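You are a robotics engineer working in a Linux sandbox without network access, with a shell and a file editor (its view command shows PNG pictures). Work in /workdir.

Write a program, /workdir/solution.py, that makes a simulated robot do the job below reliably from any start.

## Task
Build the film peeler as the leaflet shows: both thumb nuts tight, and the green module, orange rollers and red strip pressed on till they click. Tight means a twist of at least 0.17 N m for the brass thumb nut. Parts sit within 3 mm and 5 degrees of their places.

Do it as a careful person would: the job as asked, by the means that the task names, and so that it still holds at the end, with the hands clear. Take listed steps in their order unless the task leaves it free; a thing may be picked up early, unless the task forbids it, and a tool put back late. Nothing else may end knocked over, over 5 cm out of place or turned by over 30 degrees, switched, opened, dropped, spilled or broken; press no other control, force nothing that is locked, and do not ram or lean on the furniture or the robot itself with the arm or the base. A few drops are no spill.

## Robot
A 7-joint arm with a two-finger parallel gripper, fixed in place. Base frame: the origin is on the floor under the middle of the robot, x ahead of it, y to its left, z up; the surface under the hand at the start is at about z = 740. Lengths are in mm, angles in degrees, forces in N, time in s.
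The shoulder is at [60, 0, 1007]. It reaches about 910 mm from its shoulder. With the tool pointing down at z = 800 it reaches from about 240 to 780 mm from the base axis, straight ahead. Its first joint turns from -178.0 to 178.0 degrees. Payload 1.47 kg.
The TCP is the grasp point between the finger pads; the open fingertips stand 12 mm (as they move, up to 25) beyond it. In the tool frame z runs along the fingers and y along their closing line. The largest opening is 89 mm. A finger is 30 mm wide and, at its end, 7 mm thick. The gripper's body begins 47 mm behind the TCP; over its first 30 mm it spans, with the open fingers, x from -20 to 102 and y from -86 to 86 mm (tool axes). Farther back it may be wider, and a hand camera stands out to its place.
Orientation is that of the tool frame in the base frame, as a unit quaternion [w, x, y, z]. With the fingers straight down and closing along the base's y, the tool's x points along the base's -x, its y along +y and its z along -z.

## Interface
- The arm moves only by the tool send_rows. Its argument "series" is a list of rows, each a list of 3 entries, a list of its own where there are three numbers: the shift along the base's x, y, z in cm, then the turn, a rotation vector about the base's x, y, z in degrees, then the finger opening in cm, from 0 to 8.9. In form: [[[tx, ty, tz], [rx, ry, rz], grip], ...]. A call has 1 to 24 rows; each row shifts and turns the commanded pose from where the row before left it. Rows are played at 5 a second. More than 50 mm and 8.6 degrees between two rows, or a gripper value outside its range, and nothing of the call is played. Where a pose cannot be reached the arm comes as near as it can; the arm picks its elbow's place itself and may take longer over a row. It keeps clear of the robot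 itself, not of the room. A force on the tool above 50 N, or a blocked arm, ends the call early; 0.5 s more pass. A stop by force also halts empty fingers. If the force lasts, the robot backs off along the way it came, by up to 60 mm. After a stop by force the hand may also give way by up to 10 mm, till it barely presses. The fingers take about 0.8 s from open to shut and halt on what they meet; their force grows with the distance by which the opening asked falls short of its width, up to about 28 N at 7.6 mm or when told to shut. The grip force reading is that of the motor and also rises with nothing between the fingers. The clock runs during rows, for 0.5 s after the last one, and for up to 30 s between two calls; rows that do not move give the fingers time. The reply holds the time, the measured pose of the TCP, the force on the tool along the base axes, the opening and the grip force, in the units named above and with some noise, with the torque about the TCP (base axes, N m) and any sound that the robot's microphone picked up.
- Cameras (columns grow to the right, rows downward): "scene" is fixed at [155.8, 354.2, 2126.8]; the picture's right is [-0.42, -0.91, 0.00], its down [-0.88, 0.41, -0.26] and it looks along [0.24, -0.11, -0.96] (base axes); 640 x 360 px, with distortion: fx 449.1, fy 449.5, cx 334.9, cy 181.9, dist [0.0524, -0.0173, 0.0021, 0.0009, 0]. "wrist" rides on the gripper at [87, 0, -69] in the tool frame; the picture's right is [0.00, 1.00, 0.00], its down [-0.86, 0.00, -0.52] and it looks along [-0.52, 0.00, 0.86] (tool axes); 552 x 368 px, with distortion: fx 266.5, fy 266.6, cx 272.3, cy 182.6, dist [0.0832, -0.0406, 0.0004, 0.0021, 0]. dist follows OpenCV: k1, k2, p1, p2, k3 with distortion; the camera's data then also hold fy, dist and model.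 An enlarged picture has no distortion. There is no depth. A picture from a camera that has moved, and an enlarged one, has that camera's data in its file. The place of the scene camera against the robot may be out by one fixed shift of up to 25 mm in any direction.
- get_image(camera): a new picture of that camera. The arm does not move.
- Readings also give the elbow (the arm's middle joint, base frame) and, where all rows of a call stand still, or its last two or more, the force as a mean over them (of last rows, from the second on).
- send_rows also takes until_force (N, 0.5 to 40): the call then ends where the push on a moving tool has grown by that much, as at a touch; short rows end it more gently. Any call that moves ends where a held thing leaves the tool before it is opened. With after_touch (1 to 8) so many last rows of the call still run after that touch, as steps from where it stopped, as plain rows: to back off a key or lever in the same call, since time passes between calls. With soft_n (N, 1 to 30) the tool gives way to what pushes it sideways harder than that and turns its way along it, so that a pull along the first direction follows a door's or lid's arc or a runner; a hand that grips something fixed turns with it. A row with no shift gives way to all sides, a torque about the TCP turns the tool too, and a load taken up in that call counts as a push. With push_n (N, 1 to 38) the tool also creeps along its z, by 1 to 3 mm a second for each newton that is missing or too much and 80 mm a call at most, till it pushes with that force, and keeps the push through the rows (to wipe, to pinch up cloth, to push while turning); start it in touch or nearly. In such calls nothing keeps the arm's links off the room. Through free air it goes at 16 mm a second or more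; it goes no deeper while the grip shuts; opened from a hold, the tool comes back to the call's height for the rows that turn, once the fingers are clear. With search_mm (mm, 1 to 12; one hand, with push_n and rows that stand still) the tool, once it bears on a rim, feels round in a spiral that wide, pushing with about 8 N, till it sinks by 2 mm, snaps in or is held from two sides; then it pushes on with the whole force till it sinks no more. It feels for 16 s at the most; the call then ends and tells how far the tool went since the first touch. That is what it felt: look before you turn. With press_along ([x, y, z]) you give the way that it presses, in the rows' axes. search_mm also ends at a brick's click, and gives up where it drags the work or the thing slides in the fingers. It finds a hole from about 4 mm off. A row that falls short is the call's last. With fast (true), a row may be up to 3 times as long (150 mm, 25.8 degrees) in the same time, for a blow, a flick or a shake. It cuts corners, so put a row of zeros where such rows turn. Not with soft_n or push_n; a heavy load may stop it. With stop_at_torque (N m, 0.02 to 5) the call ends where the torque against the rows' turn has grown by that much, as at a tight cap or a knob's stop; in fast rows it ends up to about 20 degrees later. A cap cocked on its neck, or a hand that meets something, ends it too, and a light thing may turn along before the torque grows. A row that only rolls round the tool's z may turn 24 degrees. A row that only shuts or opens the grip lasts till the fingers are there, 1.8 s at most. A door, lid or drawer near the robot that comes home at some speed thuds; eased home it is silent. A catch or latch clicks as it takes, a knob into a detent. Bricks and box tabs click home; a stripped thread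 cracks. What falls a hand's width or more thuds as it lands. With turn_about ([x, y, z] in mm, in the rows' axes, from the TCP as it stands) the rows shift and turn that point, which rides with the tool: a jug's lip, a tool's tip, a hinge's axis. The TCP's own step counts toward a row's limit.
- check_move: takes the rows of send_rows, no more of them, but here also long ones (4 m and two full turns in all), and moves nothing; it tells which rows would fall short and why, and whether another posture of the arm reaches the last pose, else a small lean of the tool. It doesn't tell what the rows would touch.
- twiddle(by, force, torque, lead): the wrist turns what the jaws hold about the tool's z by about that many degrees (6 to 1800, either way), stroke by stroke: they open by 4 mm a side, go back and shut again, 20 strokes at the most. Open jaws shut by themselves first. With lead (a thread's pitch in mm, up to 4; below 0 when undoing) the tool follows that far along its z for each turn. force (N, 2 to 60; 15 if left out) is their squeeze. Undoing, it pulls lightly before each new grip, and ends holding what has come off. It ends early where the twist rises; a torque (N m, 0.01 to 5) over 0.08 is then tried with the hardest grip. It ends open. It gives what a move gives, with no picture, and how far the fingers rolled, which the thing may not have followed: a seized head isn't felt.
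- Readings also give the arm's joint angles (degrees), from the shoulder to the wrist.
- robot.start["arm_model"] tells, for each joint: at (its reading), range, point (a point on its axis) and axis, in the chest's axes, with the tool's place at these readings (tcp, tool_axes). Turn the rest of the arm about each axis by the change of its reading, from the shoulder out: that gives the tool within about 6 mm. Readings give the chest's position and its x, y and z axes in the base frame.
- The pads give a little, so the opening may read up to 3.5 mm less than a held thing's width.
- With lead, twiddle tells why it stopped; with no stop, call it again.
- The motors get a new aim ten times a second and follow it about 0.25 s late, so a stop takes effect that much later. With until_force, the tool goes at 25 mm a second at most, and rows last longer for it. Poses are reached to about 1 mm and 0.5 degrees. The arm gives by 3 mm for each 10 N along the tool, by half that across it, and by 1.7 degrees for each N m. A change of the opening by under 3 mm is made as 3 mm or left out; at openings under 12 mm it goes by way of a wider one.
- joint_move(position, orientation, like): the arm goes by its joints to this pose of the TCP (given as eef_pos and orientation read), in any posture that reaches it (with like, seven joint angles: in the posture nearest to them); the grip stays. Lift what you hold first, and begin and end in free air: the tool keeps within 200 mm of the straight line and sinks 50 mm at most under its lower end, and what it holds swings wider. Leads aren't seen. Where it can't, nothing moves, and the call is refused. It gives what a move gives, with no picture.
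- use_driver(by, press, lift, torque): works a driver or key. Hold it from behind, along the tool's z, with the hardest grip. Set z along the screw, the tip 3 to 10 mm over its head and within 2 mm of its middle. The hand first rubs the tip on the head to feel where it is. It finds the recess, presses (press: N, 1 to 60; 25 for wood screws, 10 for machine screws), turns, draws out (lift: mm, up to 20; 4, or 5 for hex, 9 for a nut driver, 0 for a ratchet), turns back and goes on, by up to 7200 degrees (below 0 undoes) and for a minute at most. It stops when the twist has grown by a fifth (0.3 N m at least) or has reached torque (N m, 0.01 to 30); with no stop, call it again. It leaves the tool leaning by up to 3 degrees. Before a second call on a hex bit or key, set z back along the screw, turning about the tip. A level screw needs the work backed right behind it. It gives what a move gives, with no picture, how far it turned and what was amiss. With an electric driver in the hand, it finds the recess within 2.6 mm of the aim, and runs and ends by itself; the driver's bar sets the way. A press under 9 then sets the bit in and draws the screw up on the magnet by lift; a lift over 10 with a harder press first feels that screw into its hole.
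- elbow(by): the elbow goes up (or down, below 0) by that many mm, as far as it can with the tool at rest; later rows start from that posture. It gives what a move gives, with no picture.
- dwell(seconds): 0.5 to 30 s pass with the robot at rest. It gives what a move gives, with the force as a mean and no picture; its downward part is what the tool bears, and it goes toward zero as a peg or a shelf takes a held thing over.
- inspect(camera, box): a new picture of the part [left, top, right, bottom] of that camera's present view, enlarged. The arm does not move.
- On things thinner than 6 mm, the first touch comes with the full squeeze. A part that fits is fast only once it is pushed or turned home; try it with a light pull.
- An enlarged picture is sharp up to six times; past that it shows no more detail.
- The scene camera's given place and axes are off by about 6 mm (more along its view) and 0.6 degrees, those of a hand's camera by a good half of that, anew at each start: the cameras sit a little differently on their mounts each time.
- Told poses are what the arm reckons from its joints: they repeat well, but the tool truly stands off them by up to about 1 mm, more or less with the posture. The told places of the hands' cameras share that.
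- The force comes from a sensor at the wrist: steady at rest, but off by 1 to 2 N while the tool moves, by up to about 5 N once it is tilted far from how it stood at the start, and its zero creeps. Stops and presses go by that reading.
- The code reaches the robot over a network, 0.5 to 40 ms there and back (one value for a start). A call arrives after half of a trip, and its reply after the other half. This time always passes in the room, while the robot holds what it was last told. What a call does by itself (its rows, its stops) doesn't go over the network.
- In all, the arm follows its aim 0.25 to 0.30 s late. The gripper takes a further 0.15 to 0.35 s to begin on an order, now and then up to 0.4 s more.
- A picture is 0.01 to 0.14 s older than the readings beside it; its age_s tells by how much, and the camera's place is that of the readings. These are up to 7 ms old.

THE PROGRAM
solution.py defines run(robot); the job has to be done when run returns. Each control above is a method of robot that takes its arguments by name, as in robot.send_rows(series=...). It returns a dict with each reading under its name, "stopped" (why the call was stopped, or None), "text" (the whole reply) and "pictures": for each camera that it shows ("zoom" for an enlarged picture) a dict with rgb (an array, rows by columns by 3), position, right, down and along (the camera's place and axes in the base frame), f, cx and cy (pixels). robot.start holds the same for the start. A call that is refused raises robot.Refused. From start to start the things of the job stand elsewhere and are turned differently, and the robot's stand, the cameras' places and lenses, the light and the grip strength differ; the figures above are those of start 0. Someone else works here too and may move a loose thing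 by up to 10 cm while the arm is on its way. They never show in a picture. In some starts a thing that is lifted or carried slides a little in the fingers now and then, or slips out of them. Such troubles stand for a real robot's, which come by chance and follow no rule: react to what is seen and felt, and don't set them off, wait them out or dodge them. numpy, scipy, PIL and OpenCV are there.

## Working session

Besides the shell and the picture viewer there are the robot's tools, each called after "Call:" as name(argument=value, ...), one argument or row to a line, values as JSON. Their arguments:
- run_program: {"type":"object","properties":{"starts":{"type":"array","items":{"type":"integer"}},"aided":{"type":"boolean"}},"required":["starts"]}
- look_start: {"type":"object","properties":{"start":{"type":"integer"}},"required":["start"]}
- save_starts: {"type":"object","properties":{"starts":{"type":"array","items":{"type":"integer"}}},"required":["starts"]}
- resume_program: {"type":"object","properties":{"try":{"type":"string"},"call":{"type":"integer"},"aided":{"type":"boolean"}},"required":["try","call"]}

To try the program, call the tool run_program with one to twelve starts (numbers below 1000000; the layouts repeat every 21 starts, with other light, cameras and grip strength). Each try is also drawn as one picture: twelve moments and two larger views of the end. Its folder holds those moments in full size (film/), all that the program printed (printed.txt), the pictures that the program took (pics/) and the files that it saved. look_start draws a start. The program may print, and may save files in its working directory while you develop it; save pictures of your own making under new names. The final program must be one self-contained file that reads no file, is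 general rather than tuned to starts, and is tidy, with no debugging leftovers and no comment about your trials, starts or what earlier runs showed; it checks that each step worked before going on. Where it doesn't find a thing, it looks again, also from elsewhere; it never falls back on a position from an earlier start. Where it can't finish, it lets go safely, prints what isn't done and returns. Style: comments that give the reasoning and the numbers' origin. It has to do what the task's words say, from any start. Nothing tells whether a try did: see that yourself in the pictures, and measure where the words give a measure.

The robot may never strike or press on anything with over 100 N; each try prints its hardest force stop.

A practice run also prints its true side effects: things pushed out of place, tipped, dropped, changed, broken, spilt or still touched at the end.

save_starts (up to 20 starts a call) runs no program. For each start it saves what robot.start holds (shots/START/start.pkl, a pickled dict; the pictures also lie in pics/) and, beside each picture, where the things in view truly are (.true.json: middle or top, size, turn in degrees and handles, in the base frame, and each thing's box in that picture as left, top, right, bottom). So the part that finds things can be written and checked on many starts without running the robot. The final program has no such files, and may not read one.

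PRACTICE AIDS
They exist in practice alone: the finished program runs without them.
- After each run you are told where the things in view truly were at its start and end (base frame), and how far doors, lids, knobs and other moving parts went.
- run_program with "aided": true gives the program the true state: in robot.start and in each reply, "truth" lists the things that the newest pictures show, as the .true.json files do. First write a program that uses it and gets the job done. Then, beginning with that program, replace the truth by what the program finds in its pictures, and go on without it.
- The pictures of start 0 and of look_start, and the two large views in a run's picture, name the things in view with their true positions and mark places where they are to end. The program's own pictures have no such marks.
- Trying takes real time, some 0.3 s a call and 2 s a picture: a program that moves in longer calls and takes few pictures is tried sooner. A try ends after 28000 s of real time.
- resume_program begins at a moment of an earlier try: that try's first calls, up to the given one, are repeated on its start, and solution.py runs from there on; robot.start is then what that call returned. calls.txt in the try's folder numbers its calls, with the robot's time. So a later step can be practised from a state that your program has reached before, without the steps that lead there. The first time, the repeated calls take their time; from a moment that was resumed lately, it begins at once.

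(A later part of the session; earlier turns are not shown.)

```bash
cd /workdir; cat src/d_vision.py
```

```text
# ---------------------------------------------------------------------------
# Pictures: colours find a thing, its edges tell where exactly it is.
# ---------------------------------------------------------------------------

COLOURS = ("table", "pale", "black", "blue", "green", "red", "orange", "brass", "steel", None)
LYING = (10, 10, 0, 0, 0, 20)           # the spread for fitting a thing that can only slide and turn


def square(size):
    return np.ones((int(size) | 1, int(size) | 1), np.uint8)


def grow(mask, pixels):
    return cv2.dilate(mask.astype(np.uint8), square(2 * pixels + 1)) > 0


def shrink(mask, pixels):
    return ~grow(~mask, pixels)


class Picture:
    """A picture of the wrist camera; error is how the camera truly sits off its told place."""

    def __init__(self, data, error, gap):
        self.rgb = np.asarray(data["rgb"])
        self.size = np.array(self.rgb.shape[1::-1])
        axes = np.c_[data["right"], data["down"], data["along"]]
        self.told = pose(data["position"], Rotation.from_matrix(axes).as_matrix())
        self.error = error
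        self.tool = self.told @ inv(MOUNT)
        self.fingers = finger_shape(round(gap))
        self.focus = np.array([data["f"], data.get("fy", data["f"])])
        self.centre = np.array([data["cx"], data["cy"]])
        self.dist = np.asarray(data.get("dist", np.zeros(5)), float)
        self.colours = {}

    @property
    def camera(self):
        return self.told @ self.error

    @property
    def eye(self):
        return self.camera[:3, 3]

    def project(self, seen):
        """Pixels of points in the camera's axes; what is far out of view stays out."""
        x, y = np.moveaxis(seen[..., :2] / np.maximum(seen[..., 2:], 1.0), -1, 0)
        if self.dist.any():
            k1, k2, p1, p2, _ = self.dist
            r2 = np.minimum(x * x + y * y, 1.8)
            radial = 1 + k1 * r2 + k2 * r2 * r2
            x, y = (x * radial + 2 * p1 * x * y + p2 * (r2 + 2 * x * x),
                    y * radial + 2 * p2 * x * y + p1 * (r2 + 2 * y * y))
        return np.clip(np.stack([x, y], -1) * self.focus + self.centre, -4000, 4000)

    def pixels(self, points):
        return self.project(apply(inv(self.camera), points))

    def shows(self, pixels, border=0):
        return ((pixels >= border) & (pixels <= self.size - 1 - border)).all(1)

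    def scale(self, point):
        """Pixels per mm at a point."""
        return self.focus[0] / max(apply(inv(self.camera), point)[2], 1.0)

    def onto(self, pixels, z):
        """Where the sight lines through pixels meet the level z."""
        lens = np.diag([*self.focus, 1.0])
        lens[:2, 2] = self.centre
        ideal = cv2.undistortPoints(np.asarray(pixels, float)[:, None], lens, self.dist)[:, 0]
        rays = np.c_[ideal, np.ones(len(ideal))] @ self.camera[:3, :3].T
        return self.eye + rays * ((z - self.eye[2]) / np.minimum(rays[:, 2], -0.05))[:, None]

    def paint(self, *bodies):
        """What bodies on a bare table would look like, as indices into COLOURS."""
        canvas = np.zeros(self.rgb.shape[:2], np.uint8)
        solids = [(apply(place, solid.corners), COLOURS.index(solid.colour))
                  for shape, place in bodies for solid in shape.solids]
        for corners, colour in sorted(solids, key=lambda solid: solid[0][:, 2].mean()):
            hull = cv2.convexHull((self.pixels(corners) * 8).round().astype(np.int32))
            cv2.fillConvexPoly(canvas, hull, colour, shift=3)
        return canvas

    @cached_property
    def open_view(self):
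        """The pixels that the fingers do not cover."""
        return ~grow(self.paint((self.fingers, self.tool)) > 0, 5)

    @cached_property
    def contrast(self):
        """The square root evens out the grain between dark and bright areas."""
        return cv2.GaussianBlur(np.sqrt(self.rgb.astype(np.float32) + 4) * 16, (0, 0), 0.7)

    def tones(self):
        """Redness, blueness and brightness as logarithms, so that shade changes only the last."""
        log = np.log(cv2.GaussianBlur(self.rgb.astype(np.float32), (0, 0), 0.8) + 8)
        return log[..., 0] - log[..., 1], log[..., 2] - log[..., 1], log.mean(2)

    def table_tint(self):
        """The bluish table fills most of a picture taken from above; it is the white reference."""
        red, blue, _ = (tone[self.open_view] for tone in self.tones())
        bluer = blue - red / 2 > np.percentile(blue - red / 2, 50)
        return np.median(red[bluer]), np.median(blue[bluer])

    def sort_colours(self, tint, level):
        """Masks by colour; the limits lie between the tones that the parts show."""
        red, blue, light = self.tones()
        red, blue = red - tint[0], blue - tint[1]
        cool = cv2.GaussianBlur(blue - red / 2, (0, 0), 1.0)
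        strong = np.maximum(np.abs(red), np.abs(blue)) > 0.2
        plain = (np.abs(cool) < 0.036) & (np.abs(red) < 0.07) & self.open_view
        scale = self.focus[0] / (self.eye[2] - level)
        smooth = cv2.medianBlur(light, 5)
        usual = np.percentile(light[plain], 60) if plain.any() else light.max()
        # Shade is soft and wide; black things are dark against their own surroundings.
        around = cv2.morphologyEx(np.minimum(smooth, usual), cv2.MORPH_CLOSE, square(90 * scale))
        dark = light - np.maximum(around, usual - 0.5) < -0.38
        gleam = light - cv2.morphologyEx(smooth, cv2.MORPH_OPEN, square(30 * scale)) > 0.3
        table = plain & ~dark
        grey = ~strong & ~dark & ((cool < -0.036) | gleam)
        wide = cv2.morphologyEx((~table).astype(np.uint8), cv2.MORPH_OPEN, square(32 * scale))
        masks = {
            "table": table,
            "black": dark & ~strong,
            "pale": grey,
            "steel": grey & (wide == 0),
            "blue": blue - red > 0.16,
            "green": (red < -0.12) & (blue < -0.05),
            "red": (red > 0.35) & (blue > -0.38 * red),
            "orange": (red > 0.2) & (blue <= -0.38 * red) & (blue > -2.3 * red),
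            "brass": (blue < -0.3) & (blue <= -2.3 * red) & (red > -0.1),
        }
        self.colours = {name: mask & self.open_view for name, mask in masks.items()}

    def find_edges(self, pixels, normals, span):
        """How far along each normal the best edge within span lies, and how strong it is."""
        steps = np.arange(-span - 1.5, span + 1.51, 0.5)
        tangents = normals[:, ::-1] * [-1, 1]
        line = pixels[:, None] + normals[:, None] * steps[None, :, None]
        profile = np.mean([cv2.remap(self.contrast, (line + side * tangents[:, None]).astype(
            np.float32), None, cv2.INTER_CUBIC, borderMode=cv2.BORDER_REPLICATE)
            for side in (-1.2, 0, 1.2)], axis=0)
        slope = np.linalg.norm(profile[:, 2:] - profile[:, :-2], axis=2)
        before, here, after = slope[:, :-2], slope[:, 1:-1], slope[:, 2:]
        peaks = here * ((here >= after) & (here > before))
        steps = steps[2:-2]
        best = np.arange(len(pixels)), (peaks * np.exp(-(steps / span) ** 2)).argmax(1)
        bend = np.minimum(before[best] - 2 * here[best] + after[best], -1e-3)
        between = np.clip(0.25 * (before[best] - after[best]) / bend, -0.25, 0.25)
        return steps[best[1]] + between, peaks[best]

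    def grain(self, blur):
        """For each pixel the way that the edges run there, as a doubled angle; short if faint."""
        soft = cv2.GaussianBlur(self.contrast, (0, 0), blur)
        dx, dy = (cv2.Sobel(soft, cv2.CV_32F, *order) * blur / 4.8 for order in ((1, 0), (0, 1)))
        energy = (dx * dx + dy * dy).sum(2) + 5.0 ** 2
        return np.dstack([(dx * dx - dy * dy).sum(2), 2 * (dx * dy).sum(2)]) / energy[..., None]


def sample(image, pixels):
    return cv2.remap(image, pixels.astype(np.float32), None, cv2.INTER_LINEAR)


def agreement(grain, pixels, normals):
    """For each row of pixels, the share that lies on edges with these normals."""
    x, y = np.moveaxis(normals, -1, 0)
    wanted = np.stack([x * x - y * y, 2 * x * y], -1) / (x * x + y * y + 1e-9)[..., None]
    return np.maximum((sample(grain, pixels) * wanted).sum(2), 0).mean(1)


def visible_edges(picture, thing, others):
    """The thing's edge points in view: in its own axes, as pixels, and their normals there."""
    shape, camera = thing.kind.shape, inv(picture.camera) @ thing.pose
    eye = inv(camera)[:3, 3]
    points, tangents = shape.edges(eye)
    pixels = picture.project(apply(camera, points))
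    along = picture.project(apply(camera, points + 0.1 * tangents)) - pixels
    length = np.linalg.norm(along, axis=1) + 1e-9
    seen = picture.shows(pixels, 4) & (length > 0.02 * picture.scale(thing.pose[:3, 3]))
    seen[seen] = ~shape.hides(points[seen], eye, -0.3)
    for screen, place in [(picture.fingers, picture.tool)] + [other.body for other in others]:
        relative = inv(place) @ thing.pose
        seen[seen] = ~screen.hides(apply(relative, points[seen]), apply(relative, eye), 0.3)
    return points[seen], pixels[seen], (along[:, ::-1] * [1, -1] / length[:, None])[seen]


def slide_onto_edges(picture, thing, reach, others):
    """The thing shifted sideways, by up to reach, to where its outline matches best."""
    points, pixels, normals = visible_edges(picture, thing, others)
    if len(points) < 8:
        return thing
    middle = apply(thing.pose, points.mean(0))
    scale = picture.scale(middle)
    some = slice(None, None, len(points) // 200 + 1)
    step = max(1.0, scale * max(0.35, reach / 20))
    count = int(np.ceil(reach * scale / step))
    shifts = step * np.array(list(itertools.product(range(-count, count + 1), repeat=2)))
    shift = shifts[agreement(picture.grain(0.6 * step), pixels[some] + shifts[:, None],
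                             normals[some]).argmax()]
    moved = picture.onto(picture.pixels(middle[None]) + shift, middle[2])[0] - middle
    return Thing(thing.kind, pose(moved) @ thing.pose)


def fit(pictures, thing, spread, reach, others=()):
    """Lays the thing's edges on those in the pictures.

    spread tells how far it may well be off along and about each level axis and the upright
    (0: not at all), reach how far off its edges are looked for. The score is the share of its
    visible edges that the pictures show where they should be.
    """
    spread = np.array(spread, float)
    free, pivot = np.flatnonzero(spread), flat(*thing.pose[:3, 3], yaw_of(thing.pose))
    start, six = inv(pivot) @ thing.pose, np.zeros(6)
    if reach > 1.5 and len(pictures) == 1:
        slid = slide_onto_edges(pictures[0], thing, reach, others)
        six[:2] = (inv(pivot) @ slid.pose)[:2, 3] * (spread[:2] > 0)
    score = 0.0
    for span in (0.6 * reach, 0.4 * reach, 1.2, 0.8, 0.5, 0.4):
        thing, matches, count = Thing(thing.kind, pivot @ nudge(six) @ start), [], 0
        for picture in pictures:
            points, pixels, normals = visible_edges(picture, thing, others)
            count += len(points)
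            if len(points):
                scale = picture.scale(apply(thing.pose, points.mean(0)))
                width = max(1.5, min(span, reach) * scale)
                offsets, strength = picture.find_edges(pixels, normals, width)
                good = strength > 4
                # An edge is good to 0.25 pixels, the shapes to 0.1 mm.
                noise = np.hypot(0.25, 0.1 * scale) / np.minimum(1, strength[good] / 20)
                matches.append((picture, points[good], normals[good], noise, width,
                                (pixels + normals * offsets[:, None])[good]))
        if sum(len(match[1]) for match in matches) < 8:
            return Thing(thing.kind, thing.pose, 0.0)

        def misses(six):
            place = pivot @ nudge(six) @ start
            return np.concatenate([((picture.pixels(apply(place, points)) - found) * normals).sum(1)
                                   for picture, points, normals, _, _, found in matches])

        noise = np.concatenate([match[3] for match in matches])
        width = np.concatenate([np.full(len(match[1]), match[4]) for match in matches])
        miss = misses(six)
        slopes = np.array([(misses(six + 1e-3 * np.eye(6)[i]) - miss) * 1e3 for i in free]).T
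        for _ in range(4):
            # Neighbouring points err together, so all count as some 30 separate ones.
            weight = min(1, 30 / len(miss)) / noise ** 2 / (1 + (miss / (0.35 * width)) ** 2)
            prior = 1 / spread[free] ** 2
            change = -np.linalg.solve(slopes.T @ (slopes * weight[:, None]) + np.diag(prior),
                                      slopes.T @ (weight * miss) + prior * six[free])
            six[free] += change
            miss = miss + slopes @ change
        score = (np.abs(miss) < 0.55 * width).sum() / count
    return Thing(thing.kind, pivot @ nudge(six) @ start, score, count)


def likeness(picture, thing):
    """The share of the thing that is in view, and how well the colours in and round it match."""
    painted, colours = picture.paint(thing.body), picture.colours
    whole = painted > 0
    if not whole.any():
        return 0.0, 0.0
    in_view = picture.shows(picture.pixels(thing.corners)).mean() * picture.open_view[whole].mean()
    hits = []
    for colour in {solid.colour for solid in thing.kind.shape.solids} - {None}:
        area = (painted == COLOURS.index(colour)) & picture.open_view
        if area.any():
            hits.append((area.sum() ** 0.5, grow(colours[colour], 1)[area].mean()))
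    ring = grow(whole, 7) & ~grow(whole, 4) & picture.open_view
    if not hits or not ring.any():
        return in_view, 0.0
    weights, shares = zip(*hits)
    return in_view, np.average(shares, weights=weights) * min(1, colours["table"][ring].mean() / 0.6)


def guesses(picture, kind, level):
    """Poses worth trying, for each patch of the kind's colour that is of about its size."""
    length, width = np.sort(kind.shape.size[:2])[::-1]
    top = level + PLATE if kind is BASE else level + 0.6 * kind.shape.size[2]
    joined = cv2.morphologyEx(picture.colours[kind.colour].astype(np.uint8), cv2.MORPH_CLOSE,
                              square(3))
    for contour in cv2.findContours(joined, cv2.RETR_LIST, cv2.CHAIN_APPROX_NONE)[0]:
        if len(contour) < 14 or cv2.contourArea(contour, oriented=True) > 0:
            continue
        spots = picture.onto(contour[:, 0], top)[:, :2].astype(np.float32)
        middle, sides, angle = cv2.minAreaRect(spots)
        angle += 90 * (sides[1] > sides[0])
        spare = 0.7 * kind.shape.size[2] + 8
        if not (0.6 * length < max(sides) < length + spare
                and 0.4 * width < min(sides) < width + spare):
            continue
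        # A long thing may be partly hidden, so it is also laid against either end of the patch.
        missing = (length - max(sides)) / 2
        shifts = (0, -missing, missing) if length > 100 and abs(missing) > 4 else (0,)
        turns = np.arange(0, kind.period or 1, 180 if length > 40 else 30)
        z = level + PLATE if kind is BASE else level
        yield [flat(*middle, z, angle) @ flat(shift, 0, 0, turn)
               for shift in shifts for turn in turns]


def detect(picture, kind, level):
    """The things of a kind that stand on the table in a picture."""
    found = []
    for poses in guesses(picture, kind, level):
        if max(likeness(picture, Thing(kind, place))[1] for place in poses[:2] + poses[-2:]) < 0.3:
            continue
        trials = []
        for place in poses:
            thing = fit([picture], Thing(kind, place), LYING, 8 if kind is BASE else 4)
            in_view, match = likeness(picture, thing)
            if in_view > 0.6 and match > 0.6 and thing.score > 0.35:
                trials.append(Thing(kind, thing.pose, in_view * (match + thing.score) / 2))
        found += sorted(trials, key=lambda thing: thing.score)[-1:]
    return found


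def unexplained(picture, known):
    """For each colour, its pixels that the known things do not account for."""
    painted = picture.paint(*(thing.body for thing in known))
    painted[painted == COLOURS.index("steel")] = COLOURS.index("pale")
    anything = painted == COLOURS.index(None)
    return {colour: picture.colours[colour] & ~grow(
        anything | (painted == COLOURS.index("pale" if colour == "steel" else colour)), 2)
        for colour in COLOURS[1:-1]}


def likely_poses(pictures, zooms, kind, spot, known, level, hints):
    """Poses near spot, in any attitude, that fill the part's colour and lie along edges.

    A swarm of random poses climbs to ever better ones; each hilltop is returned once.
    """
    shape, middle, patches = kind.shape, np.mean(kind.shape.bounds, axis=0), []
    for picture in pictures:
        new = unexplained(picture, known)
        own = shrink(grow(new[kind.colour], 8), 8)              # bridges labels and hubs
        # A point may be hidden behind something else, but it cannot lie before bare table.
        patch = np.max([0.3 * ~picture.colours["table"], 0.55 * np.any([*new.values()], 0), own], 0)
        patches.append(sum(cv2.GaussianBlur(patch, (0, 0), blur) for blur in (1, 7)) / 2)
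    grains = [sum(zoom.grain(max(0.8, blur * zoom.scale(spot))) for blur in (0.3, 0.8)) / 2
              for zoom in zooms]

    def merit(turns, places):
        rots, total = turns.as_matrix().transpose(0, 2, 1), 0
        cloud = (shape.filling - middle) @ rots + places[:, None]
        for picture, patch, zoom, grain in zip(pictures, patches, zooms, grains):
            aspect = (turns.inv().apply(zoom.eye - places) @ DIRECTIONS.T).argmax(1)
            points, tangents = shape.aspects[:, aspect]
            points = (points - middle) @ rots + places[:, None]
            pixels = zoom.pixels(points)
            normals = (zoom.pixels(points + tangents @ rots) - pixels)[..., ::-1] * [1, -1]
            total += sample(patch, picture.pixels(cloud)).mean(1) + agreement(grain, pixels, normals)
        return total / len(pictures) - 0.04 * np.maximum(0, level - cloud[..., 2].min(1))

    # Most things come to rest on a face, so every other pose starts on one and only turns on it.
    random, count = np.random.default_rng(0), 600
    quaternions, freedom = random.normal(size=(count, 4)), np.ones((count, 3))
    quaternions[::2] = np.resize(Rotation.create_group("O").as_quat(), (count // 2, 4))
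    freedom[::2] = Z
    turns = Rotation.from_rotvec(random.uniform(-4, 4, (count, 1)) * Z) * Rotation.from_quat(quaternions)
    places = spot + random.normal(size=(count, 3)) * [5, 5, 10]
    merits = merit(turns, places)
    for step in np.geomspace(1, 0.06, 120):
        new_turns = Rotation.from_rotvec(random.normal(size=(count, 3)) * freedom * 0.35 * step) * turns
        new_places = places + random.normal(size=(count, 3)) * 6 * step
        new_merits = merit(new_turns, new_places)
        better = (new_merits > merits)[:, None]
        turns = Rotation.from_quat(np.where(better, new_turns.as_quat(), turns.as_quat()))
        places, merits = np.where(better, new_places, places), np.maximum(merits, new_merits)
    things = [Thing(kind, pose(places[i], turns[i].as_matrix()) @ pose(-middle), merits[i])
              for i in np.argsort(-merits)[:count // 3]]
    for thing in half_turns(things[0]) + hints:
        score = merit(Rotation.from_matrix([thing.pose[:3, :3]]), thing.middle[None])[0]
        things.append(replace(thing, score=score))
    found = []
    for thing in sorted(things, key=lambda thing: -thing.score):
        if not any(alike(thing, other) for other in found):
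            found.append(thing)
    return found


def alike(one, other, shift=8.0, turn=30.0):
    """Whether two readings of a part are the same within limits, given its symmetry."""
    relative, period = inv(one.pose) @ other.pose, one.kind.period
    return (norm(one.middle - other.middle) < shift and lean_of(relative) < turn
            and (not period or abs(wrap(yaw_of(relative), period)) < turn))


def half_turns(thing):
    """The other ways round in which the widest section of a part fills the same space."""
    kind, corners = thing.kind, thing.kind.shape.corners
    middle = Z * corners[corners[:, 0] > corners[:, 0].max() - 1, 2].mean()
    axes = (Z, X, Y) if kind.period == 360 else () if kind is BAR else (X,)
    return [replace(thing, pose=thing.pose @ pose(middle, spin(180 * axis)) @ pose(-middle))
            for axis in axes]


def locate(pictures, zooms, kind, spot, known, level, hints):
    """A part that lies anyhow near spot, from pictures from several sides, or None."""
    near = [thing for thing in known if norm(thing.middle - spot) < 220]
    sight = unit(np.mean([unit(zoom.eye - spot) for zoom in zooms], axis=0))
    found = []
    for guess in likely_poses(pictures, zooms, kind, spot, known, level, hints)[:10]:
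        thing = fit(zooms, guess, (3, 3, 3, 15, 15, 15), 4, near)
        thing = fit(zooms, thing, (3, 3, 3, 15, 15, 15), 2, near)
        # The views disagree by up to a millimetre, so each judges after a small shift of its own.
        thing.score = np.mean([fit([zoom], thing, np.ones(6), 1.5, near).score for zoom in zooms])
        # Lean and depth are the least sure, so a part that nearly lies on a face, or on the
        # table, is taken to do so; and that is likelier than that it leans on something.
        rest = settled(thing)
        lies_flat = np.abs(np.sort(rest.corners[:, 2]) - np.sort(thing.corners[:, 2])).max() < 2.5
        thing = rest if lies_flat else thing
        sunk = level - thing.corners[:, 2].min()
        if sunk > -3:
            thing.pose = pose(sight * sunk / sight[2]) @ thing.pose
        pierces = any(other.kind.shape.gap(apply(inv(other.pose), thing.corners)) < -4
                      for other in near)
        merit = thing.evidence + guess.score / 2 + 0.12 * lies_flat - 0.2 * pierces
        note("   c", guess.middle - spot, round(lean_of(guess.pose)), round(guess.score, 2), "->", thing.middle - spot, round(lean_of(thing.pose)), round(thing.score, 2), thing.edges, round(merit, 2), lies_flat, pierces)
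        if thing.score > 0.55 and sunk < 9 and not any(coincide(thing, other) for other in near):
            found.append((merit, replace(thing, all_round=True)))
    return max(found, key=lambda pair: pair[0])[1] if found else None


def coincide(thing, other):
    """Whether a reading is that of a known thing, or lies in one (a 3 mm pin may run through it)."""
    return (other.kind is thing.kind and norm(other.middle - thing.middle) < 8
            or other.kind.shape.gap(apply(inv(other.pose), thing.middle[None])) < -3.2)
```

```bash
cd /workdir; cat src/g_grips.py; cat dev/z_debug.py; cat dev/mk.sh dev/lg.sh
```

```text
# ---------------------------------------------------------------------------
# Choosing a grip. Costs are in rough units of risk: 10 degrees of tilt make one.
# ---------------------------------------------------------------------------

STAND_OFF = 100.0       # from this far back along the tool the part shows whole, above the fingers
TILTS = range(-30, 61, 10)              # beyond these the camera or the wrist meets the table
SKEWS = (0, -20, 20, -40, 40, -55, 55)  # the fingers turn a flat-sided part straight as they shut
PAD_PLACES = (0, -6, 6, -10, 10, -13, 13)


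@dataclass
class Grip:
    thing: Thing
    hold: Hold
    tool: np.ndarray        # where the fingers shut
    opening: int
    in_hand: np.ndarray     # the part in the tool's axes once they have
    cost: float
    ending: float = 0.0     # the tool's tilt for setting the part down
    turns_left: int = 0     # the quarter turns that it then still needs to stand upright

    @property
    def fits(self):
        return self.hold is self.thing.kind.hold

    def clearance(self, room):
        """The least room that the hand has on its way in; 0 where it cannot go."""
        hand, thing = room.hand(self.tool, self.opening), self.thing
        shut = finger_shape(round(self.hold.width + 2)), np.eye(4)
        if (lowest(hand) < room.level + 1 or distance(hand[0], thing.body, 2) < 1
                or distance(shut, (thing.kind.shape, self.in_hand), 2) < 0):
            return 0.0
        least = 20.0
        for back in (0, 20, 50, STAND_OFF):
            hand = room.hand(backed(self.tool, back), self.opening)
            least = min(least, room.clearance(hand, but=thing, enough=1))
            if least < 1:
                return 0.0
        straightened = self.tool @ self.in_hand
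        if not self.fits and angle_between(straightened, thing.pose) > 1:
            sweep = between(thing.pose, straightened, (0.3, 0.65, 1))
            least = min(least, room.clearance([(thing.kind.shape, place) for place in sweep], thing))
        return least


def lowest(bodies):
    return min(apply(place, shape.corners)[:, 2].min() for shape, place in bodies)


def facing_down(at, line):
    """The pose with y along a closing line and z as nearly down as that allows."""
    across = unit(np.cross(line, -Z))
    return pose(at, np.c_[across, line, np.cross(across, line)])


def posture_cost(tool, reach, present):
    """What speaks against a pose of the arm; present is the tool's pose if it is already near."""
    ends = tool, backed(tool, STAND_OFF)
    if not all(in_reach(end, reach) for end in ends):
        return np.inf
    turn = abs(roll_of(tool)) / 60 if present is None else angle_between(tool, present) / 20
    return turn + max(0, stretch_of(tool) - EASY_REACH) + max(0, 10 - bend_of(ends[1])) / 12


def fitting_grips(thing, present):
    kind, hold = thing.kind, thing.kind.hold
    in_hand = inv(backed(facing_down(hold.at, hold.axis), fingertip(hold.width)))
    for turn in np.arange(0, 360, kind.period or 15) if lean_of(thing.pose) < 1 else ():
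        tool = thing.pose @ flat(0, 0, 0, turn) @ inv(in_hand)
        yield Grip(thing, hold, tool, round(hold.width + 2 * hold.slack), in_hand,
                   posture_cost(tool, EASY_REACH, present))


def closing_lines(thing):
    """The spare holds whose closing line is within 33 degrees of level, each with its pose."""
    level_turn = np.degrees(np.arctan2(-thing.pose[2, 0], thing.pose[2, 1]))
    floor, top = np.sort(thing.corners[:, 2])[[0, -1]]
    for hold in thing.kind.spares:
        at = apply(thing.pose, hold.at)
        at[2] = max(at[2], min(floor + 7, top - 2.5))       # on flat parts the pads need height
        all_round = not thing.kind.period and hold.axis is not Z
        for turn in level_turn + np.arange(0, 180, 15) if all_round else (0,):
            line = thing.pose[:3, :3] @ spin(turn * Z) @ hold.axis
            for side in (1, -1) if abs(line[2]) < 0.55 else ():
                yield hold, facing_down(at, side * line)


def turns_left(kind, face):
    """A part on its side is one quarter turn from upright if it can be held by the axis of that
    turn; if not, or upside down, it has to be stood on another side first."""
    if abs(face[2]) > 0.5:
        return 0 if face[2] < 0 or kind is BAR else 2
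    usable = not kind.period or any(abs(hold.axis @ np.cross(face, Z)) > 0.5 for hold in kind.spares)
    return 1 if usable else 2


def fetching_grips(thing, present):
    """Grips to bring a part to a better place, turned as far towards upright as can be."""
    kind, floor = thing.kind, thing.corners[:, 2].min()
    downs = np.array([-attitude(0, tilt)[2] for tilt in TILTS])     # in the tool's axes
    for (hold, frame), tilt in itertools.product(closing_lines(thing), TILTS):
        tilted, tip = pose(rot=spin(tilt * Y)), fingertip(hold.width)
        fingers = finger_shape(round(hold.width)).corners
        # For each tilt of setting it down: how the part would come to lie, and how far it tips.
        plumbs = downs @ (inv(frame @ tilted) @ thing.pose)[:3, :3]
        faces = [resting_face(kind, plumb) for plumb in plumbs]
        lefts = np.array([turns_left(kind, face) for face in faces])
        tipping = np.degrees(np.arccos(np.minimum(1, (plumbs * faces).sum(1))))
        for skew in SKEWS if kind.period and lean_of(thing.pose) < 1 else (0,):
            slant = np.radians(abs(skew))
            opening = round((hold.width + 24 * np.sin(slant)) / np.cos(slant) + 2 * hold.slack)
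            skewed = frame @ flat(0, 0, 0, skew) @ tilted
            if opening > WIDEST or not in_reach(backed(skewed, tip), FULL_REACH + 25):
                continue
            for place in PAD_PLACES:
                # As deep as the support allows, less 2 mm; or shallow, if there is no room.
                pad = pose((-place, 0, -tip))
                deepest = (apply(skewed @ pad, fingers)[:, 2].min() - floor - 2) / -skewed[2, 2]
                for depth in {min(deepest, 10), min(deepest, 3)} if deepest > 1.2 else ():
                    tool = skewed @ backed(pad, -depth)
                    in_hand = inv(frame @ tilted @ backed(pad, -depth)) @ thing.pose
                    drops = np.maximum(0, 2 + (fingers @ downs.T).max(0)
                                       - (apply(in_hand, kind.shape.corners) @ downs.T).max(0))
                    endings = 15 * lefts + tipping / 8 + drops / 2
                    best = endings.argmin()
                    cost = (posture_cost(tool, FULL_REACH, present) + endings[best] + abs(tilt) / 10
                            + abs(skew) / 8 + 6 * abs(frame[2, 1]) + abs(hold.at[0]) / 20
                            + 5 / min(depth, PAD - abs(place), 6))
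                    for less in (0, round(2 * hold.slack) - 5):     # or with only 2.5 mm a side
                        yield Grip(thing, hold, tool, opening - less, in_hand, cost + less,
                                   TILTS[best], lefts[best])


def best_grip(room, grips):
    """The cheapest grip, counting in a lack of room and failures at the same place."""
    best, least = None, np.inf
    for grip in sorted(grips, key=lambda grip: grip.cost):
        cost = grip.cost + 8 * sum(apart(grip.tool, tool) < 12 and angle_between(grip.tool, tool) < 25
                                   for tool in room.failures)
        if grip.cost >= least:
            break
        clearance = grip.clearance(room) if cost < least else 0
        cost += 0.7 * max(0, 8 - clearance) + 4 * (clearance < 2.5)
        if clearance >= 1 and cost < least:
            best, least = grip, cost
    return best if least < (12 if best and best.fits else np.inf) else None


def plan_grip(room, thing, present=None):
    """The grip for fitting the part, or else one to fetch it."""
    return (best_grip(room, fitting_grips(thing, present))
            or best_grip(room, fetching_grips(thing, present)))


def resting_place(room, grip, near):
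    """The tool's pose for setting a part down where the next grip has room, and how it lies then."""
    kind, fallback = grip.thing.kind, None
    spots = [np.array([x, y]) for x in range(400, 741, 30)
             for y in room.base.pose[1, 3] + np.arange(-390, 391, 30)]
    spots = sorted((spot for spot in spots if 400 < norm(spot - SHOULDER[:2]) < 680),
                   key=lambda spot: norm(spot - near[:2]))
    # A part that is still to be turned is laid crosswise, where the tool can tilt the farthest.
    rolls = (80, -80, 50, -50, 0) if grip.turns_left else (0, 35, -35, 70, -70, 100, -100)
    tries = 12
    for spot, roll in itertools.product(spots, rolls):
        tool = pose(rot=attitude(bearing(spot) + roll, grip.ending))
        part = Thing(kind, tool @ grip.in_hand)
        height = min(lowest([part.body]), lowest([(hand_shape(round(grip.hold.width)), tool)]) - 2)
        tool[:3, 3] = *(spot - part.middle[:2]), room.level - height
        there = settled(Thing(kind, tool @ grip.in_hand))
        there.pose = raised(there.pose, room.level - lowest([there.body]))
        hands = [body for back in (0, 45) for body in room.hand(backed(tool, back), grip.opening)]
        if (not in_reach(tool) or bend_of(tool) < 10
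                or room.clearance([there.body], grip.thing, 15) < 15
                or room.clearance(hands, grip.thing, 6) < 6):
            continue
        fallback = fallback or (tool, there)
        if grip.turns_left and tries:
            following, tries = best_grip(room, fetching_grips(there, None)), tries - 1
            if following and following.turns_left < grip.turns_left:
                return tool, there
        elif best_grip(room, fitting_grips(there, None)):
            return tool, there
    if not fallback:
        raise Trouble(f"there is no room to set the {kind.name} down")
    return fallback


# ----- development logging -----
import time as _time, pickle as _pickle, traceback as _tb, builtins as _bi
np.set_printoptions(precision=2, suppress=True, linewidth=200)
_log = open('log.txt', 'w', buffering=1); _n = [0]; _job = [None]
def _say(*a): _bi.print(*a, file=_log)
def print(*a): _say('P', *a); _bi.print(*a)
def note(*a): _say('N', *a)
def _six(T): return np.r_[T[:3, 3], turn_of(T[:3, :3])]
class _Robot:
    def __init__(s, r): s.r = r; s.start = r.start; s.Refused = r.Refused
    def __getattr__(s, name):
        def f(**k):
            r = getattr(s.r, name)(**k); _n[0] += 1
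            if name in ('get_image', 'inspect'): _say(' #%d %s' % (_n[0], name)); return r
            known = ('time_s', 'eef_pos', 'orientation', 'force:', 'ft_torque', 'finger_gap', 'grip_force', 'joint', 'elbow', 'chest')
            extra = [l for l in r['text'].split('\n') if not l.startswith(known + ('stopped', 'mean force'))]
            o = {a: b for a, b in k.items() if a not in ('series', 'position', 'orientation', 'like')}
            _say(' #%d %s%s t%.0f' % (_n[0], name[:4], len(k['series']) if 'series' in k else '', r.get('time_s', 0)), o or '', r.get('eef_pos'), 'F', r.get('force'), 'g', r.get('finger_gap'), 'j', [round(a) for a in r.get('joint angles', [])], ('STOP ' + r['stopped'].replace('stopped in ', '').replace('the force on the tool changed by as much as was asked', 'touch').split('; the commanded')[0]) if r['stopped'] else '', extra or '')
            return r
        return f
_fit = fit; _quiet = [0]
def _draw(p, out, others, name):
    im = (255 * (p.rgb[..., ::-1] / 255.) ** .75).astype(np.uint8).copy()
    if out:
        for u in visible_edges(p, out, others)[1]: cv2.circle(im, tuple((u * 16).astype(int)), 14, (255, 0, 255), -1, cv2.LINE_AA, 4)
    cv2.imwrite(name + '.jpg', im)
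def fit(pictures, thing, spread, reach, others=()):
    out = _fit(pictures, thing, spread, reach, others); p = pictures[0]
    if not p.colours and _job[0] is not None and not _quiet[0]:
        piv = flat(*thing.pose[:3, 3], yaw_of(thing.pose))
        _say('  fit', thing.kind.name, _six(inv(piv) @ out.pose @ inv(thing.pose) @ piv), 'score %.2f n%d l%.0f' % (out.score, out.edges, lean_of(thing.pose)))
        name = 'fit_%04d_%s' % (_n[0], thing.kind.name.split()[-1])
        if _last[0] == name and spread is LYING and out.evidence < _last[1]: return out
        _last[:] = name, out.evidence
        _draw(p, out, others, name)
        _pickle.dump(dict(told=p.told, error=p.error, gap=_job[0].arm.gap, kind=thing.kind.name, start=thing.pose, out=out.pose, spread=spread, reach=reach, others=[(o.kind.name, o.pose) for o in others]), open(name + '.pkl', 'wb'))
    return out
_last = [None, 0]
_locate = locate
def locate(pictures, zooms, kind, spot, known, level, hints):
    _quiet[0] = 1; out = _locate(pictures, zooms, kind, spot, known, level, hints); _quiet[0] = 0
    for i, z in enumerate(zooms): _draw(z, out, known, 'loc_%04d_%d' % (_n[0], i))
    return out
def _state(s):
    r = s.room; L = lambda ts: [(t.kind.name, t.pose, t.score, t.edges, t.all_round) for t in ts if t]
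    _pickle.dump(dict(error=s.arm.camera_error, base=r.base.pose, tint=r.tint, fitted=L(r.fitted), loose=L(r.loose), lost=L([s.lost]), failures=r.failures, views=[p.number for p, _ in r.views]), open('state_%04d.pkl' % _n[0], 'wb'))
_pic = Arm._picture
def _numbered(s, *a): p = _pic(s, *a); p.number = _n[0]; return p
Arm._picture = _numbered
def _wrap(cls, name, before=None, after=None):
    g = getattr(cls, name)
    def f(s, *a, **k):
        if before: _say(name.upper(), before(s, *a, **k))
        t = _time.process_time(); r = g(s, *a, **k)
        if after: _say(name, '->', after(s, r), 'cpu%.0f' % (_time.process_time() - t))
        return r
    setattr(cls, name, f)
_th = lambda t: t and '%s(%.0f,%.0f,%.0f y%.0f l%.0f s%.2f)' % (t.kind.name.split()[-1], *t.pose[:3, 3], yaw_of(t.pose), lean_of(t.pose), t.score)
_gr = lambda g: g and '%s %s w%g at%g op%d tilt%.0f roll%.0f end%d left%d cost%.1f' % (_th(g.thing), 'FIT' if g.fits else 'FETCH', g.hold.width, g.hold.at[0], g.opening, 180 - lean_of(g.tool), roll_of(g.tool), g.ending, g.turns_left, g.cost)
_wrap(Job, 'calibrate', after=lambda s, r: (_six(s.arm.camera_error), _six(r.pose), lean_of(r.pose).round(2)))
_wrap(Job, 'survey', after=lambda s, r: [_th(t) for t in sorted(s.room.loose, key=lambda t: t.kind.name)])
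_wrap(Job, 'choose', after=lambda s, r: (_state(s), _gr(r))[1])
_wrap(Job, 'approach', after=lambda s, r: 'ok' if r else 'AGAIN lost=%s' % _th(s.lost))
_wrap(Job, 'take', before=lambda s, g: _gr(g))
_wrap(Job, 'set_down', before=lambda s, tool, there: (_th(there), round(roll_of(tool))))
_wrap(Job, 'insert', before=lambda s: s.held.kind.name)
_wrap(Job, 'search', before=lambda s: (_state(s), _th(s.lost))[1])
_wrap(Job, 'look_round', before=lambda s, k, spot: (_state(s), spot)[1], after=lambda s, r: _th(r))
_wrap(Job, 'untwist', before=lambda s: '')
_wrap(Job, 'lose', before=lambda s: '')
_wrap(Job, 'feel_plate', before=lambda s, b: (_six(b.pose),), after=lambda s, r: r)
_init = Job.__init__
def _i(s, r): _job[0] = s; _init(s, r)
Job.__init__ = _i
_run = run
def run(robot):
    t = _time.time()
    try: _run(_Robot(robot))
    except Exception: _say(_tb.format_exc()); raise
    finally: _say('real', round(_time.time() - t), 'cpu', round(_time.process_time()))
cd /workdir; cat src/*.py > solution.py; [ "$1" = dev ] && cat dev/z_debug.py $2 $3 >> solution.py; python3 -m py_compile solution.py && echo built
# lg.sh RUN FROM TO : compact log between call numbers
awk -v a=$2 -v b=$3 '/^ #/{n=substr($1,2)+0} n>=a&&n<=b' /workdir/runs/$1/log.txt | grep -v 'get_image\|inspect' | sed -e "s/ \[\"stopped in row.*//; s/the force on the tool changed by as much.*/touch/; s/\['mean force[^']*'\]//; s/'until_force'/uf/; s/STOP stopped in/STOP/" | cut -c1-${4:-260}
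```

```bash
cd /workdir; ls -d /tmp/mock*; for d in /tmp/mock*; do echo == $d; grep -v '^ #' $d/log.txt | grep -v '^N    c' | cut -c1-220 | tail -n +14 | head -70; done
```

```text
/tmp/mock1
/tmp/mock2
== /tmp/mock1
feel_plate -> 755.0003587009461 cpu0
calibrate -> (array([ 0.05,  0.46, -0.52,  0.08, -0.01,  0.02]), array([545.26, 220.9 , 755.  ,   0.22,   0.01, -90.38]), np.float64(0.2)) cpu1
survey -> ['frame(682,523,739 y-178 l0 s0.74)', 'module(690,162,739 y-174 l0 s0.79)', 'roller(397,92,739 y124 l0 s0.78)', 'roller(468,-141,739 y169 l0 s0.79)', 'roller(581,-110,739 y170 l0 s0.72)', 'roller(658,56,739 y9 
choose -> module(690,162,739 y-174 l0 s0.79) FIT w49.6 at0 op60 tilt0 roll-98 end0 left0 cost1.6 cpu0
UNTWIST 
  fit green module [ 0.55 -0.46  0.    0.    0.   -0.57] score 0.55 n182 l0
  fit green module [-0.51  0.38  0.    0.    0.   -0.39] score 0.47 n182 l0
  fit green module [ 0.94  2.47  0.    0.   -0.   -0.42] score 0.51 n67 l180
approach -> AGAIN lost=module(689,162,739 y-174 l0 s0.71) cpu1
SEARCH module(689,162,739 y-174 l0 s0.71)
LOOK_ROUND [688.2  163.83 749.  ]
look_round -> module(688,164,739 y-174 l0 s0.79) cpu6
choose -> module(688,164,739 y-174 l0 s0.79) FIT w49.6 at0 op60 tilt0 roll-99 end0 left0 cost1.6 cpu0
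  fit green module [-0.13  0.66  0.   -0.    0.   -0.2 ] score 0.55 n182 l0
approach -> ok cpu1
TAKE module(688,163,739 y-174 l0 s0.55) FIT w49.6 at0 op60 tilt0 roll-99 end0 left0 cost0.0
INSERT green module
  fit green module [ 0.09 -0.76  0.   -0.   -0.    0.02] score 0.64 n160 l0
  fit base [ 0.   -0.39  0.27  0.    0.    0.01] score 0.76 n263 l0
N    lowered -0.48
N    home -0.48
  fit green module [-0.13  0.68  0.67 -4.76  0.52 -0.36] score 0.55 n182 l0
LOOK_ROUND [588.7  220.59 765.38]
look_round -> module(589,221,755 y-90 l0 s0.61) cpu6
choose -> frame(682,523,739 y-178 l0 s0.74) FETCH w43.3 at28 op53 tilt30 roll-39 end30 left0 cost6.8 cpu0
  fit frame [-0.06  0.11  0.    0.    0.   -0.07] score 0.49 n486 l0
  fit frame [ 0.07 -0.08  0.    0.    0.   -0.03] score 0.46 n485 l0
  fit frame [-0.27  0.08  0.    0.   -0.    0.  ] score 0.51 n454 l180
approach -> AGAIN lost=frame(682,522,739 y-177 l0 s0.66) cpu1
SEARCH frame(682,522,739 y-177 l0 s0.66)
LOOK_ROUND [677.44 521.63 749.  ]
look_round -> frame(683,522,739 y-178 l0 s0.58) cpu8
choose -> frame(683,522,739 y-178 l0 s0.58) FETCH w43.3 at28 op53 tilt30 roll-39 end30 left0 cost6.8 cpu0
  fit frame [ 0.49 -0.09  0.   -0.    0.   -0.2 ] score 0.51 n490 l0
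approach -> ok cpu1
TAKE frame(682,522,739 y-178 l0 s0.51) FETCH w43.3 at28 op53 tilt30 roll-39 end30 left0 cost6.2
SET_DOWN ('frame(550,461,739 y-102 l0 s1.00)', 37)
choose -> frame(550,461,739 y-102 l0 s1.00) FIT w17.3 at0 op23 tilt0 roll-55 end0 left0 cost0.9 cpu0
  fit frame [ 0.    0.35  0.    0.    0.   -0.01] score 0.60 n569 l0
  fit frame [-0.02 -0.36 -0.   -0.   -0.   -0.01] score 0.55 n571 l0
  fit frame [ 0.02  0.18  0.    0.    0.   -0.02] score 0.59 n527 l180
approach -> ok cpu1
TAKE frame(550,461,739 y-102 l0 s0.60) FIT w17.3 at0 op23 tilt0 roll-55 end0 left0 cost0.0
INSERT frame
  fit frame [ 0.02  0.22  0.    0.   -0.   -0.01] score 0.43 n473 l0
  fit frame [ 0.06  0.4   0.85 -1.32  0.01 -0.03] score 0.43 n476 l0
  fit frame [-0.    0.   -0.   -0.03 -0.    0.  ] score 0.43 n476 l1
  fit base [ 0.02  0.3  -0.04  0.   -0.   -0.01] score 0.77 n309 l0
N    lowered 0.59
N    home 0.59
  fit frame [-0.01 -0.22  0.8   0.61 -0.01  0.03] score 0.47 n434 l0
LOOK_ROUND [518.54 221.02 767.17]
look_round -> frame(517,221,755 y90 l0 s0.57) cpu10
P Setback: the frame does not sit on its place.
choose -> frame(517,221,755 y90 l0 s0.57) FIT w17.3 at0 op23 tilt0 roll154 end0 left0 cost2.6 cpu0
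  fit frame [ 0.48 -0.19  0.    0.    0.   -0.02] score 0.54 n561 l0
approach -> ok cpu1
TAKE frame(518,221,755 y90 l0 s0.54) FIT w17.3 at0 op23 tilt0 roll154 end0 left0 cost0.0
INSERT frame
  fit frame [-0.01  0.31  0.    0.   -0.   -0.02] score 0.38 n473 l0
  fit frame [ 0.04  0.43  0.85 -1.46  0.01 -0.03] score 0.41 n476 l0
  fit frame [ 0.01  0.    0.   -0.01  0.   -0.  ] score 0.41 n476 l1
  fit base [-0.    0.03 -0.   -0.   -0.    0.01] score 0.75 n311 l0
N    lowered 0.6
N    home 0.6
  fit frame [-0.07 -0.18  0.78  0.77 -0.02  0.04] score 0.48 n434 l0
LOOK_ROUND [518.57 221.02 767.17]
look_round -> frame(517,221,755 y90 l0 s0.56) cpu10
P Setback: the frame does not sit on its place.
choose -> frame(517,221,755 y90 l0 s0.56) FIT w17.3 at0 op23 tilt0 roll154 end0 left0 cost2.6 cpu0
== /tmp/mock2
feel_plate -> 756.300358700946 cpu0
calibrate -> (array([ 0.31,  0.37, -0.53,  0.06, -0.06,  0.17]), array([597.39, 169.57, 756.3 ,   0.15,  -0.29, -90.19]), np.float64(0.29)) cpu1
survey -> ['bar(772,467,740 y155 l0 s0.78)', 'frame(510,416,740 y82 l0 s0.73)', 'module(651,375,740 y-42 l0 s0.71)', 'roller(769,-81,740 y97 l0 s0.84)', 'roller(581,-102,740 y121 l0 s0.74)', 'roller(699,17,740 y5 l0 s0.7
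choose -> module(651,375,740 y-42 l0 s0.71) FIT w49.6 at0 op60 tilt0 roll15 end0 left0 cost0.3 cpu0
  fit green module [-0.49 -0.38  0.    0.    0.   -0.04] score 0.54 n182 l0
  fit green module [0.55 0.31 0.   0.   0.   0.18] score 0.47 n182 l0
  fit green module [-0.66  2.52  0.    0.   -0.    0.17] score 0.51 n67 l180
approach -> AGAIN lost=module(652,376,740 y-42 l0 s0.72) cpu1
SEARCH module(652,376,740 y-42 l0 s0.72)
LOOK_ROUND [650.2  375.29 750.3 ]
look_round -> module(650,375,740 y-42 l0 s0.65) cpu6
choose -> module(650,375,740 y-42 l0 s0.65) FIT w49.6 at0 op60 tilt0 roll16 end0 left0 cost0.3 cpu0
  fit green module [ 0.2   0.79 -0.    0.   -0.   -0.21] score 0.53 n182 l0
approach -> ok cpu1
TAKE module(651,376,740 y-42 l0 s0.53) FIT w49.6 at0 op60 tilt0 roll16 end0 left0 cost0.0
INSERT green module
  fit green module [ 0.16 -0.62  0.    0.   -0.   -0.19] score 0.66 n160 l0
  fit base [-0.02 -0.28  0.29 -0.    0.    0.  ] score 0.79 n263 l0
N    lowered -0.5
N    home -0.5
  fit green module [-0.1   0.88  0.76 -4.19  0.49 -0.32] score 0.53 n182 l0
LOOK_ROUND [640.91 169.46 766.8 ]
look_round -> module(641,170,757 y-90 l0 s0.61) cpu5
choose -> frame(510,416,740 y82 l0 s0.73) FIT w17.3 at0 op23 tilt0 roll129 end0 left0 cost2.2 cpu0
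  fit frame [-0.08 -0.21  0.    0.    0.    0.02] score 0.60 n569 l0
  fit frame [-0.05  0.19  0.    0.    0.    0.02] score 0.53 n571 l0
  fit frame [-0.04 -0.37  0.    0.   -0.    0.01] score 0.59 n527 l180
approach -> ok cpu1
TAKE frame(507,417,740 y82 l0 s0.60) FIT w17.3 at0 op23 tilt0 roll129 end0 left0 cost0.0
INSERT frame
  fit frame [ 0.08  0.3   0.   -0.    0.   -0.18] score 0.49 n475 l0
  fit frame [ 0.08  0.44  0.83 -1.39 -0.04 -0.17] score 0.43 n476 l0
  fit frame [ 0.    0.01  0.   -0.    0.01 -0.01] score 0.43 n476 l1
  fit base [ 0.21  0.26 -0.08 -0.    0.   -0.  ] score 0.77 n313 l0
N    lowered 0.68
N    home 0.68
  fit frame [ 0.02 -0.25  0.86  0.71  0.    0.01] score 0.47 n434 l0
LOOK_ROUND [570.71 169.49 768.38]
look_round -> frame(570,170,756 y-90 l0 s0.61) cpu10
choose -> servo(609,13,740 y-78 l0 s0.81) FIT w17.9 at0 op25 tilt0 roll11 end0 left0 cost0.2 cpu0
  fit servo [ 0.17 -0.41  0.    0.    0.    0.9 ] score 0.66 n152 l0
  fit servo [-0.15  0.36  0.    0.    0.    0.92] score 0.51 n150 l0
  fit servo [-0.14 -3.    0.   -0.    0.    0.9 ] score 0.52 n132 l180
approach -> ok cpu3
TAKE servo(608,10,740 y-79 l0 s0.66) FIT w17.9 at0 op25 tilt0 roll10 end0 left0 cost0.0
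INSERT servo
  fit servo [ 0.15 -0.57 -0.    0.    0.    0.16] score 0.58 n76 l0
  fit servo [ 0.14  0.73  1.36 -0.02 -0.05 -0.11] score 0.73 n86 l0
  fit servo [-0.01  0.01  0.01  0.    0.02 -0.04] score 0.73 n86 l0
  fit base [ 0.15 -0.24 -0.02  0.    0.    0.  ] score 0.76 n232 l0
N    lowered 1.29
N    home 1.29
  fit servo [ 0.02  0.29  1.89  0.21  0.01 -0.  ] score 0.82 n98 l0
choose -> servo(473,4,740 y180 l0 s0.81) FIT w17.9 at0 op25 tilt0 roll-91 end0 left0 cost1.5 cpu0
  fit servo [ 0.11 -0.47  0.    0.    0.    0.43] score 0.66 n155 l0
  fit servo [-0.1   0.43  0.    0.    0.    0.49] score 0.52 n151 l0
  fit servo [-0.17 -3.07  0.    0.   -0.    0.48] score 0.53 n134 l180
approach -> ok cpu1
TAKE servo(470,5,740 y179 l0 s0.66) FIT w17.9 at0 op25 tilt0 roll-92 end0 left0 cost0.1
INSERT servo
  fit servo [ 0.11 -0.59  0.   -0.   -0.    0.12] score 0.61 n76 l0
  fit base [-0.09  0.11  0.03  0.    0.   -0.01] score 0.70 n296 l0
N    lowered -0.15
N    home -0.15
  fit servo [ 0.02  1.18  1.45 -0.13 -0.03 -0.29] score 0.81 n96 l0
choose -> servo(699,-125,740 y-149 l0 s0.77) FIT w17.9 at0 op25 tilt0 roll-48 end0 left0 cost0.8 cpu0
UNTWIST 
  fit servo [-0.39 -0.54  0.    0.    0.   -0.34] score 0.65 n154 l0
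  fit servo [ 0.38  0.5   0.    0.    0.   -0.33] score 0.49 n152 l0
  fit servo [-1.02 -3.09  0.    0.   -0.   -0.84] score 0.42 n136 l180
```

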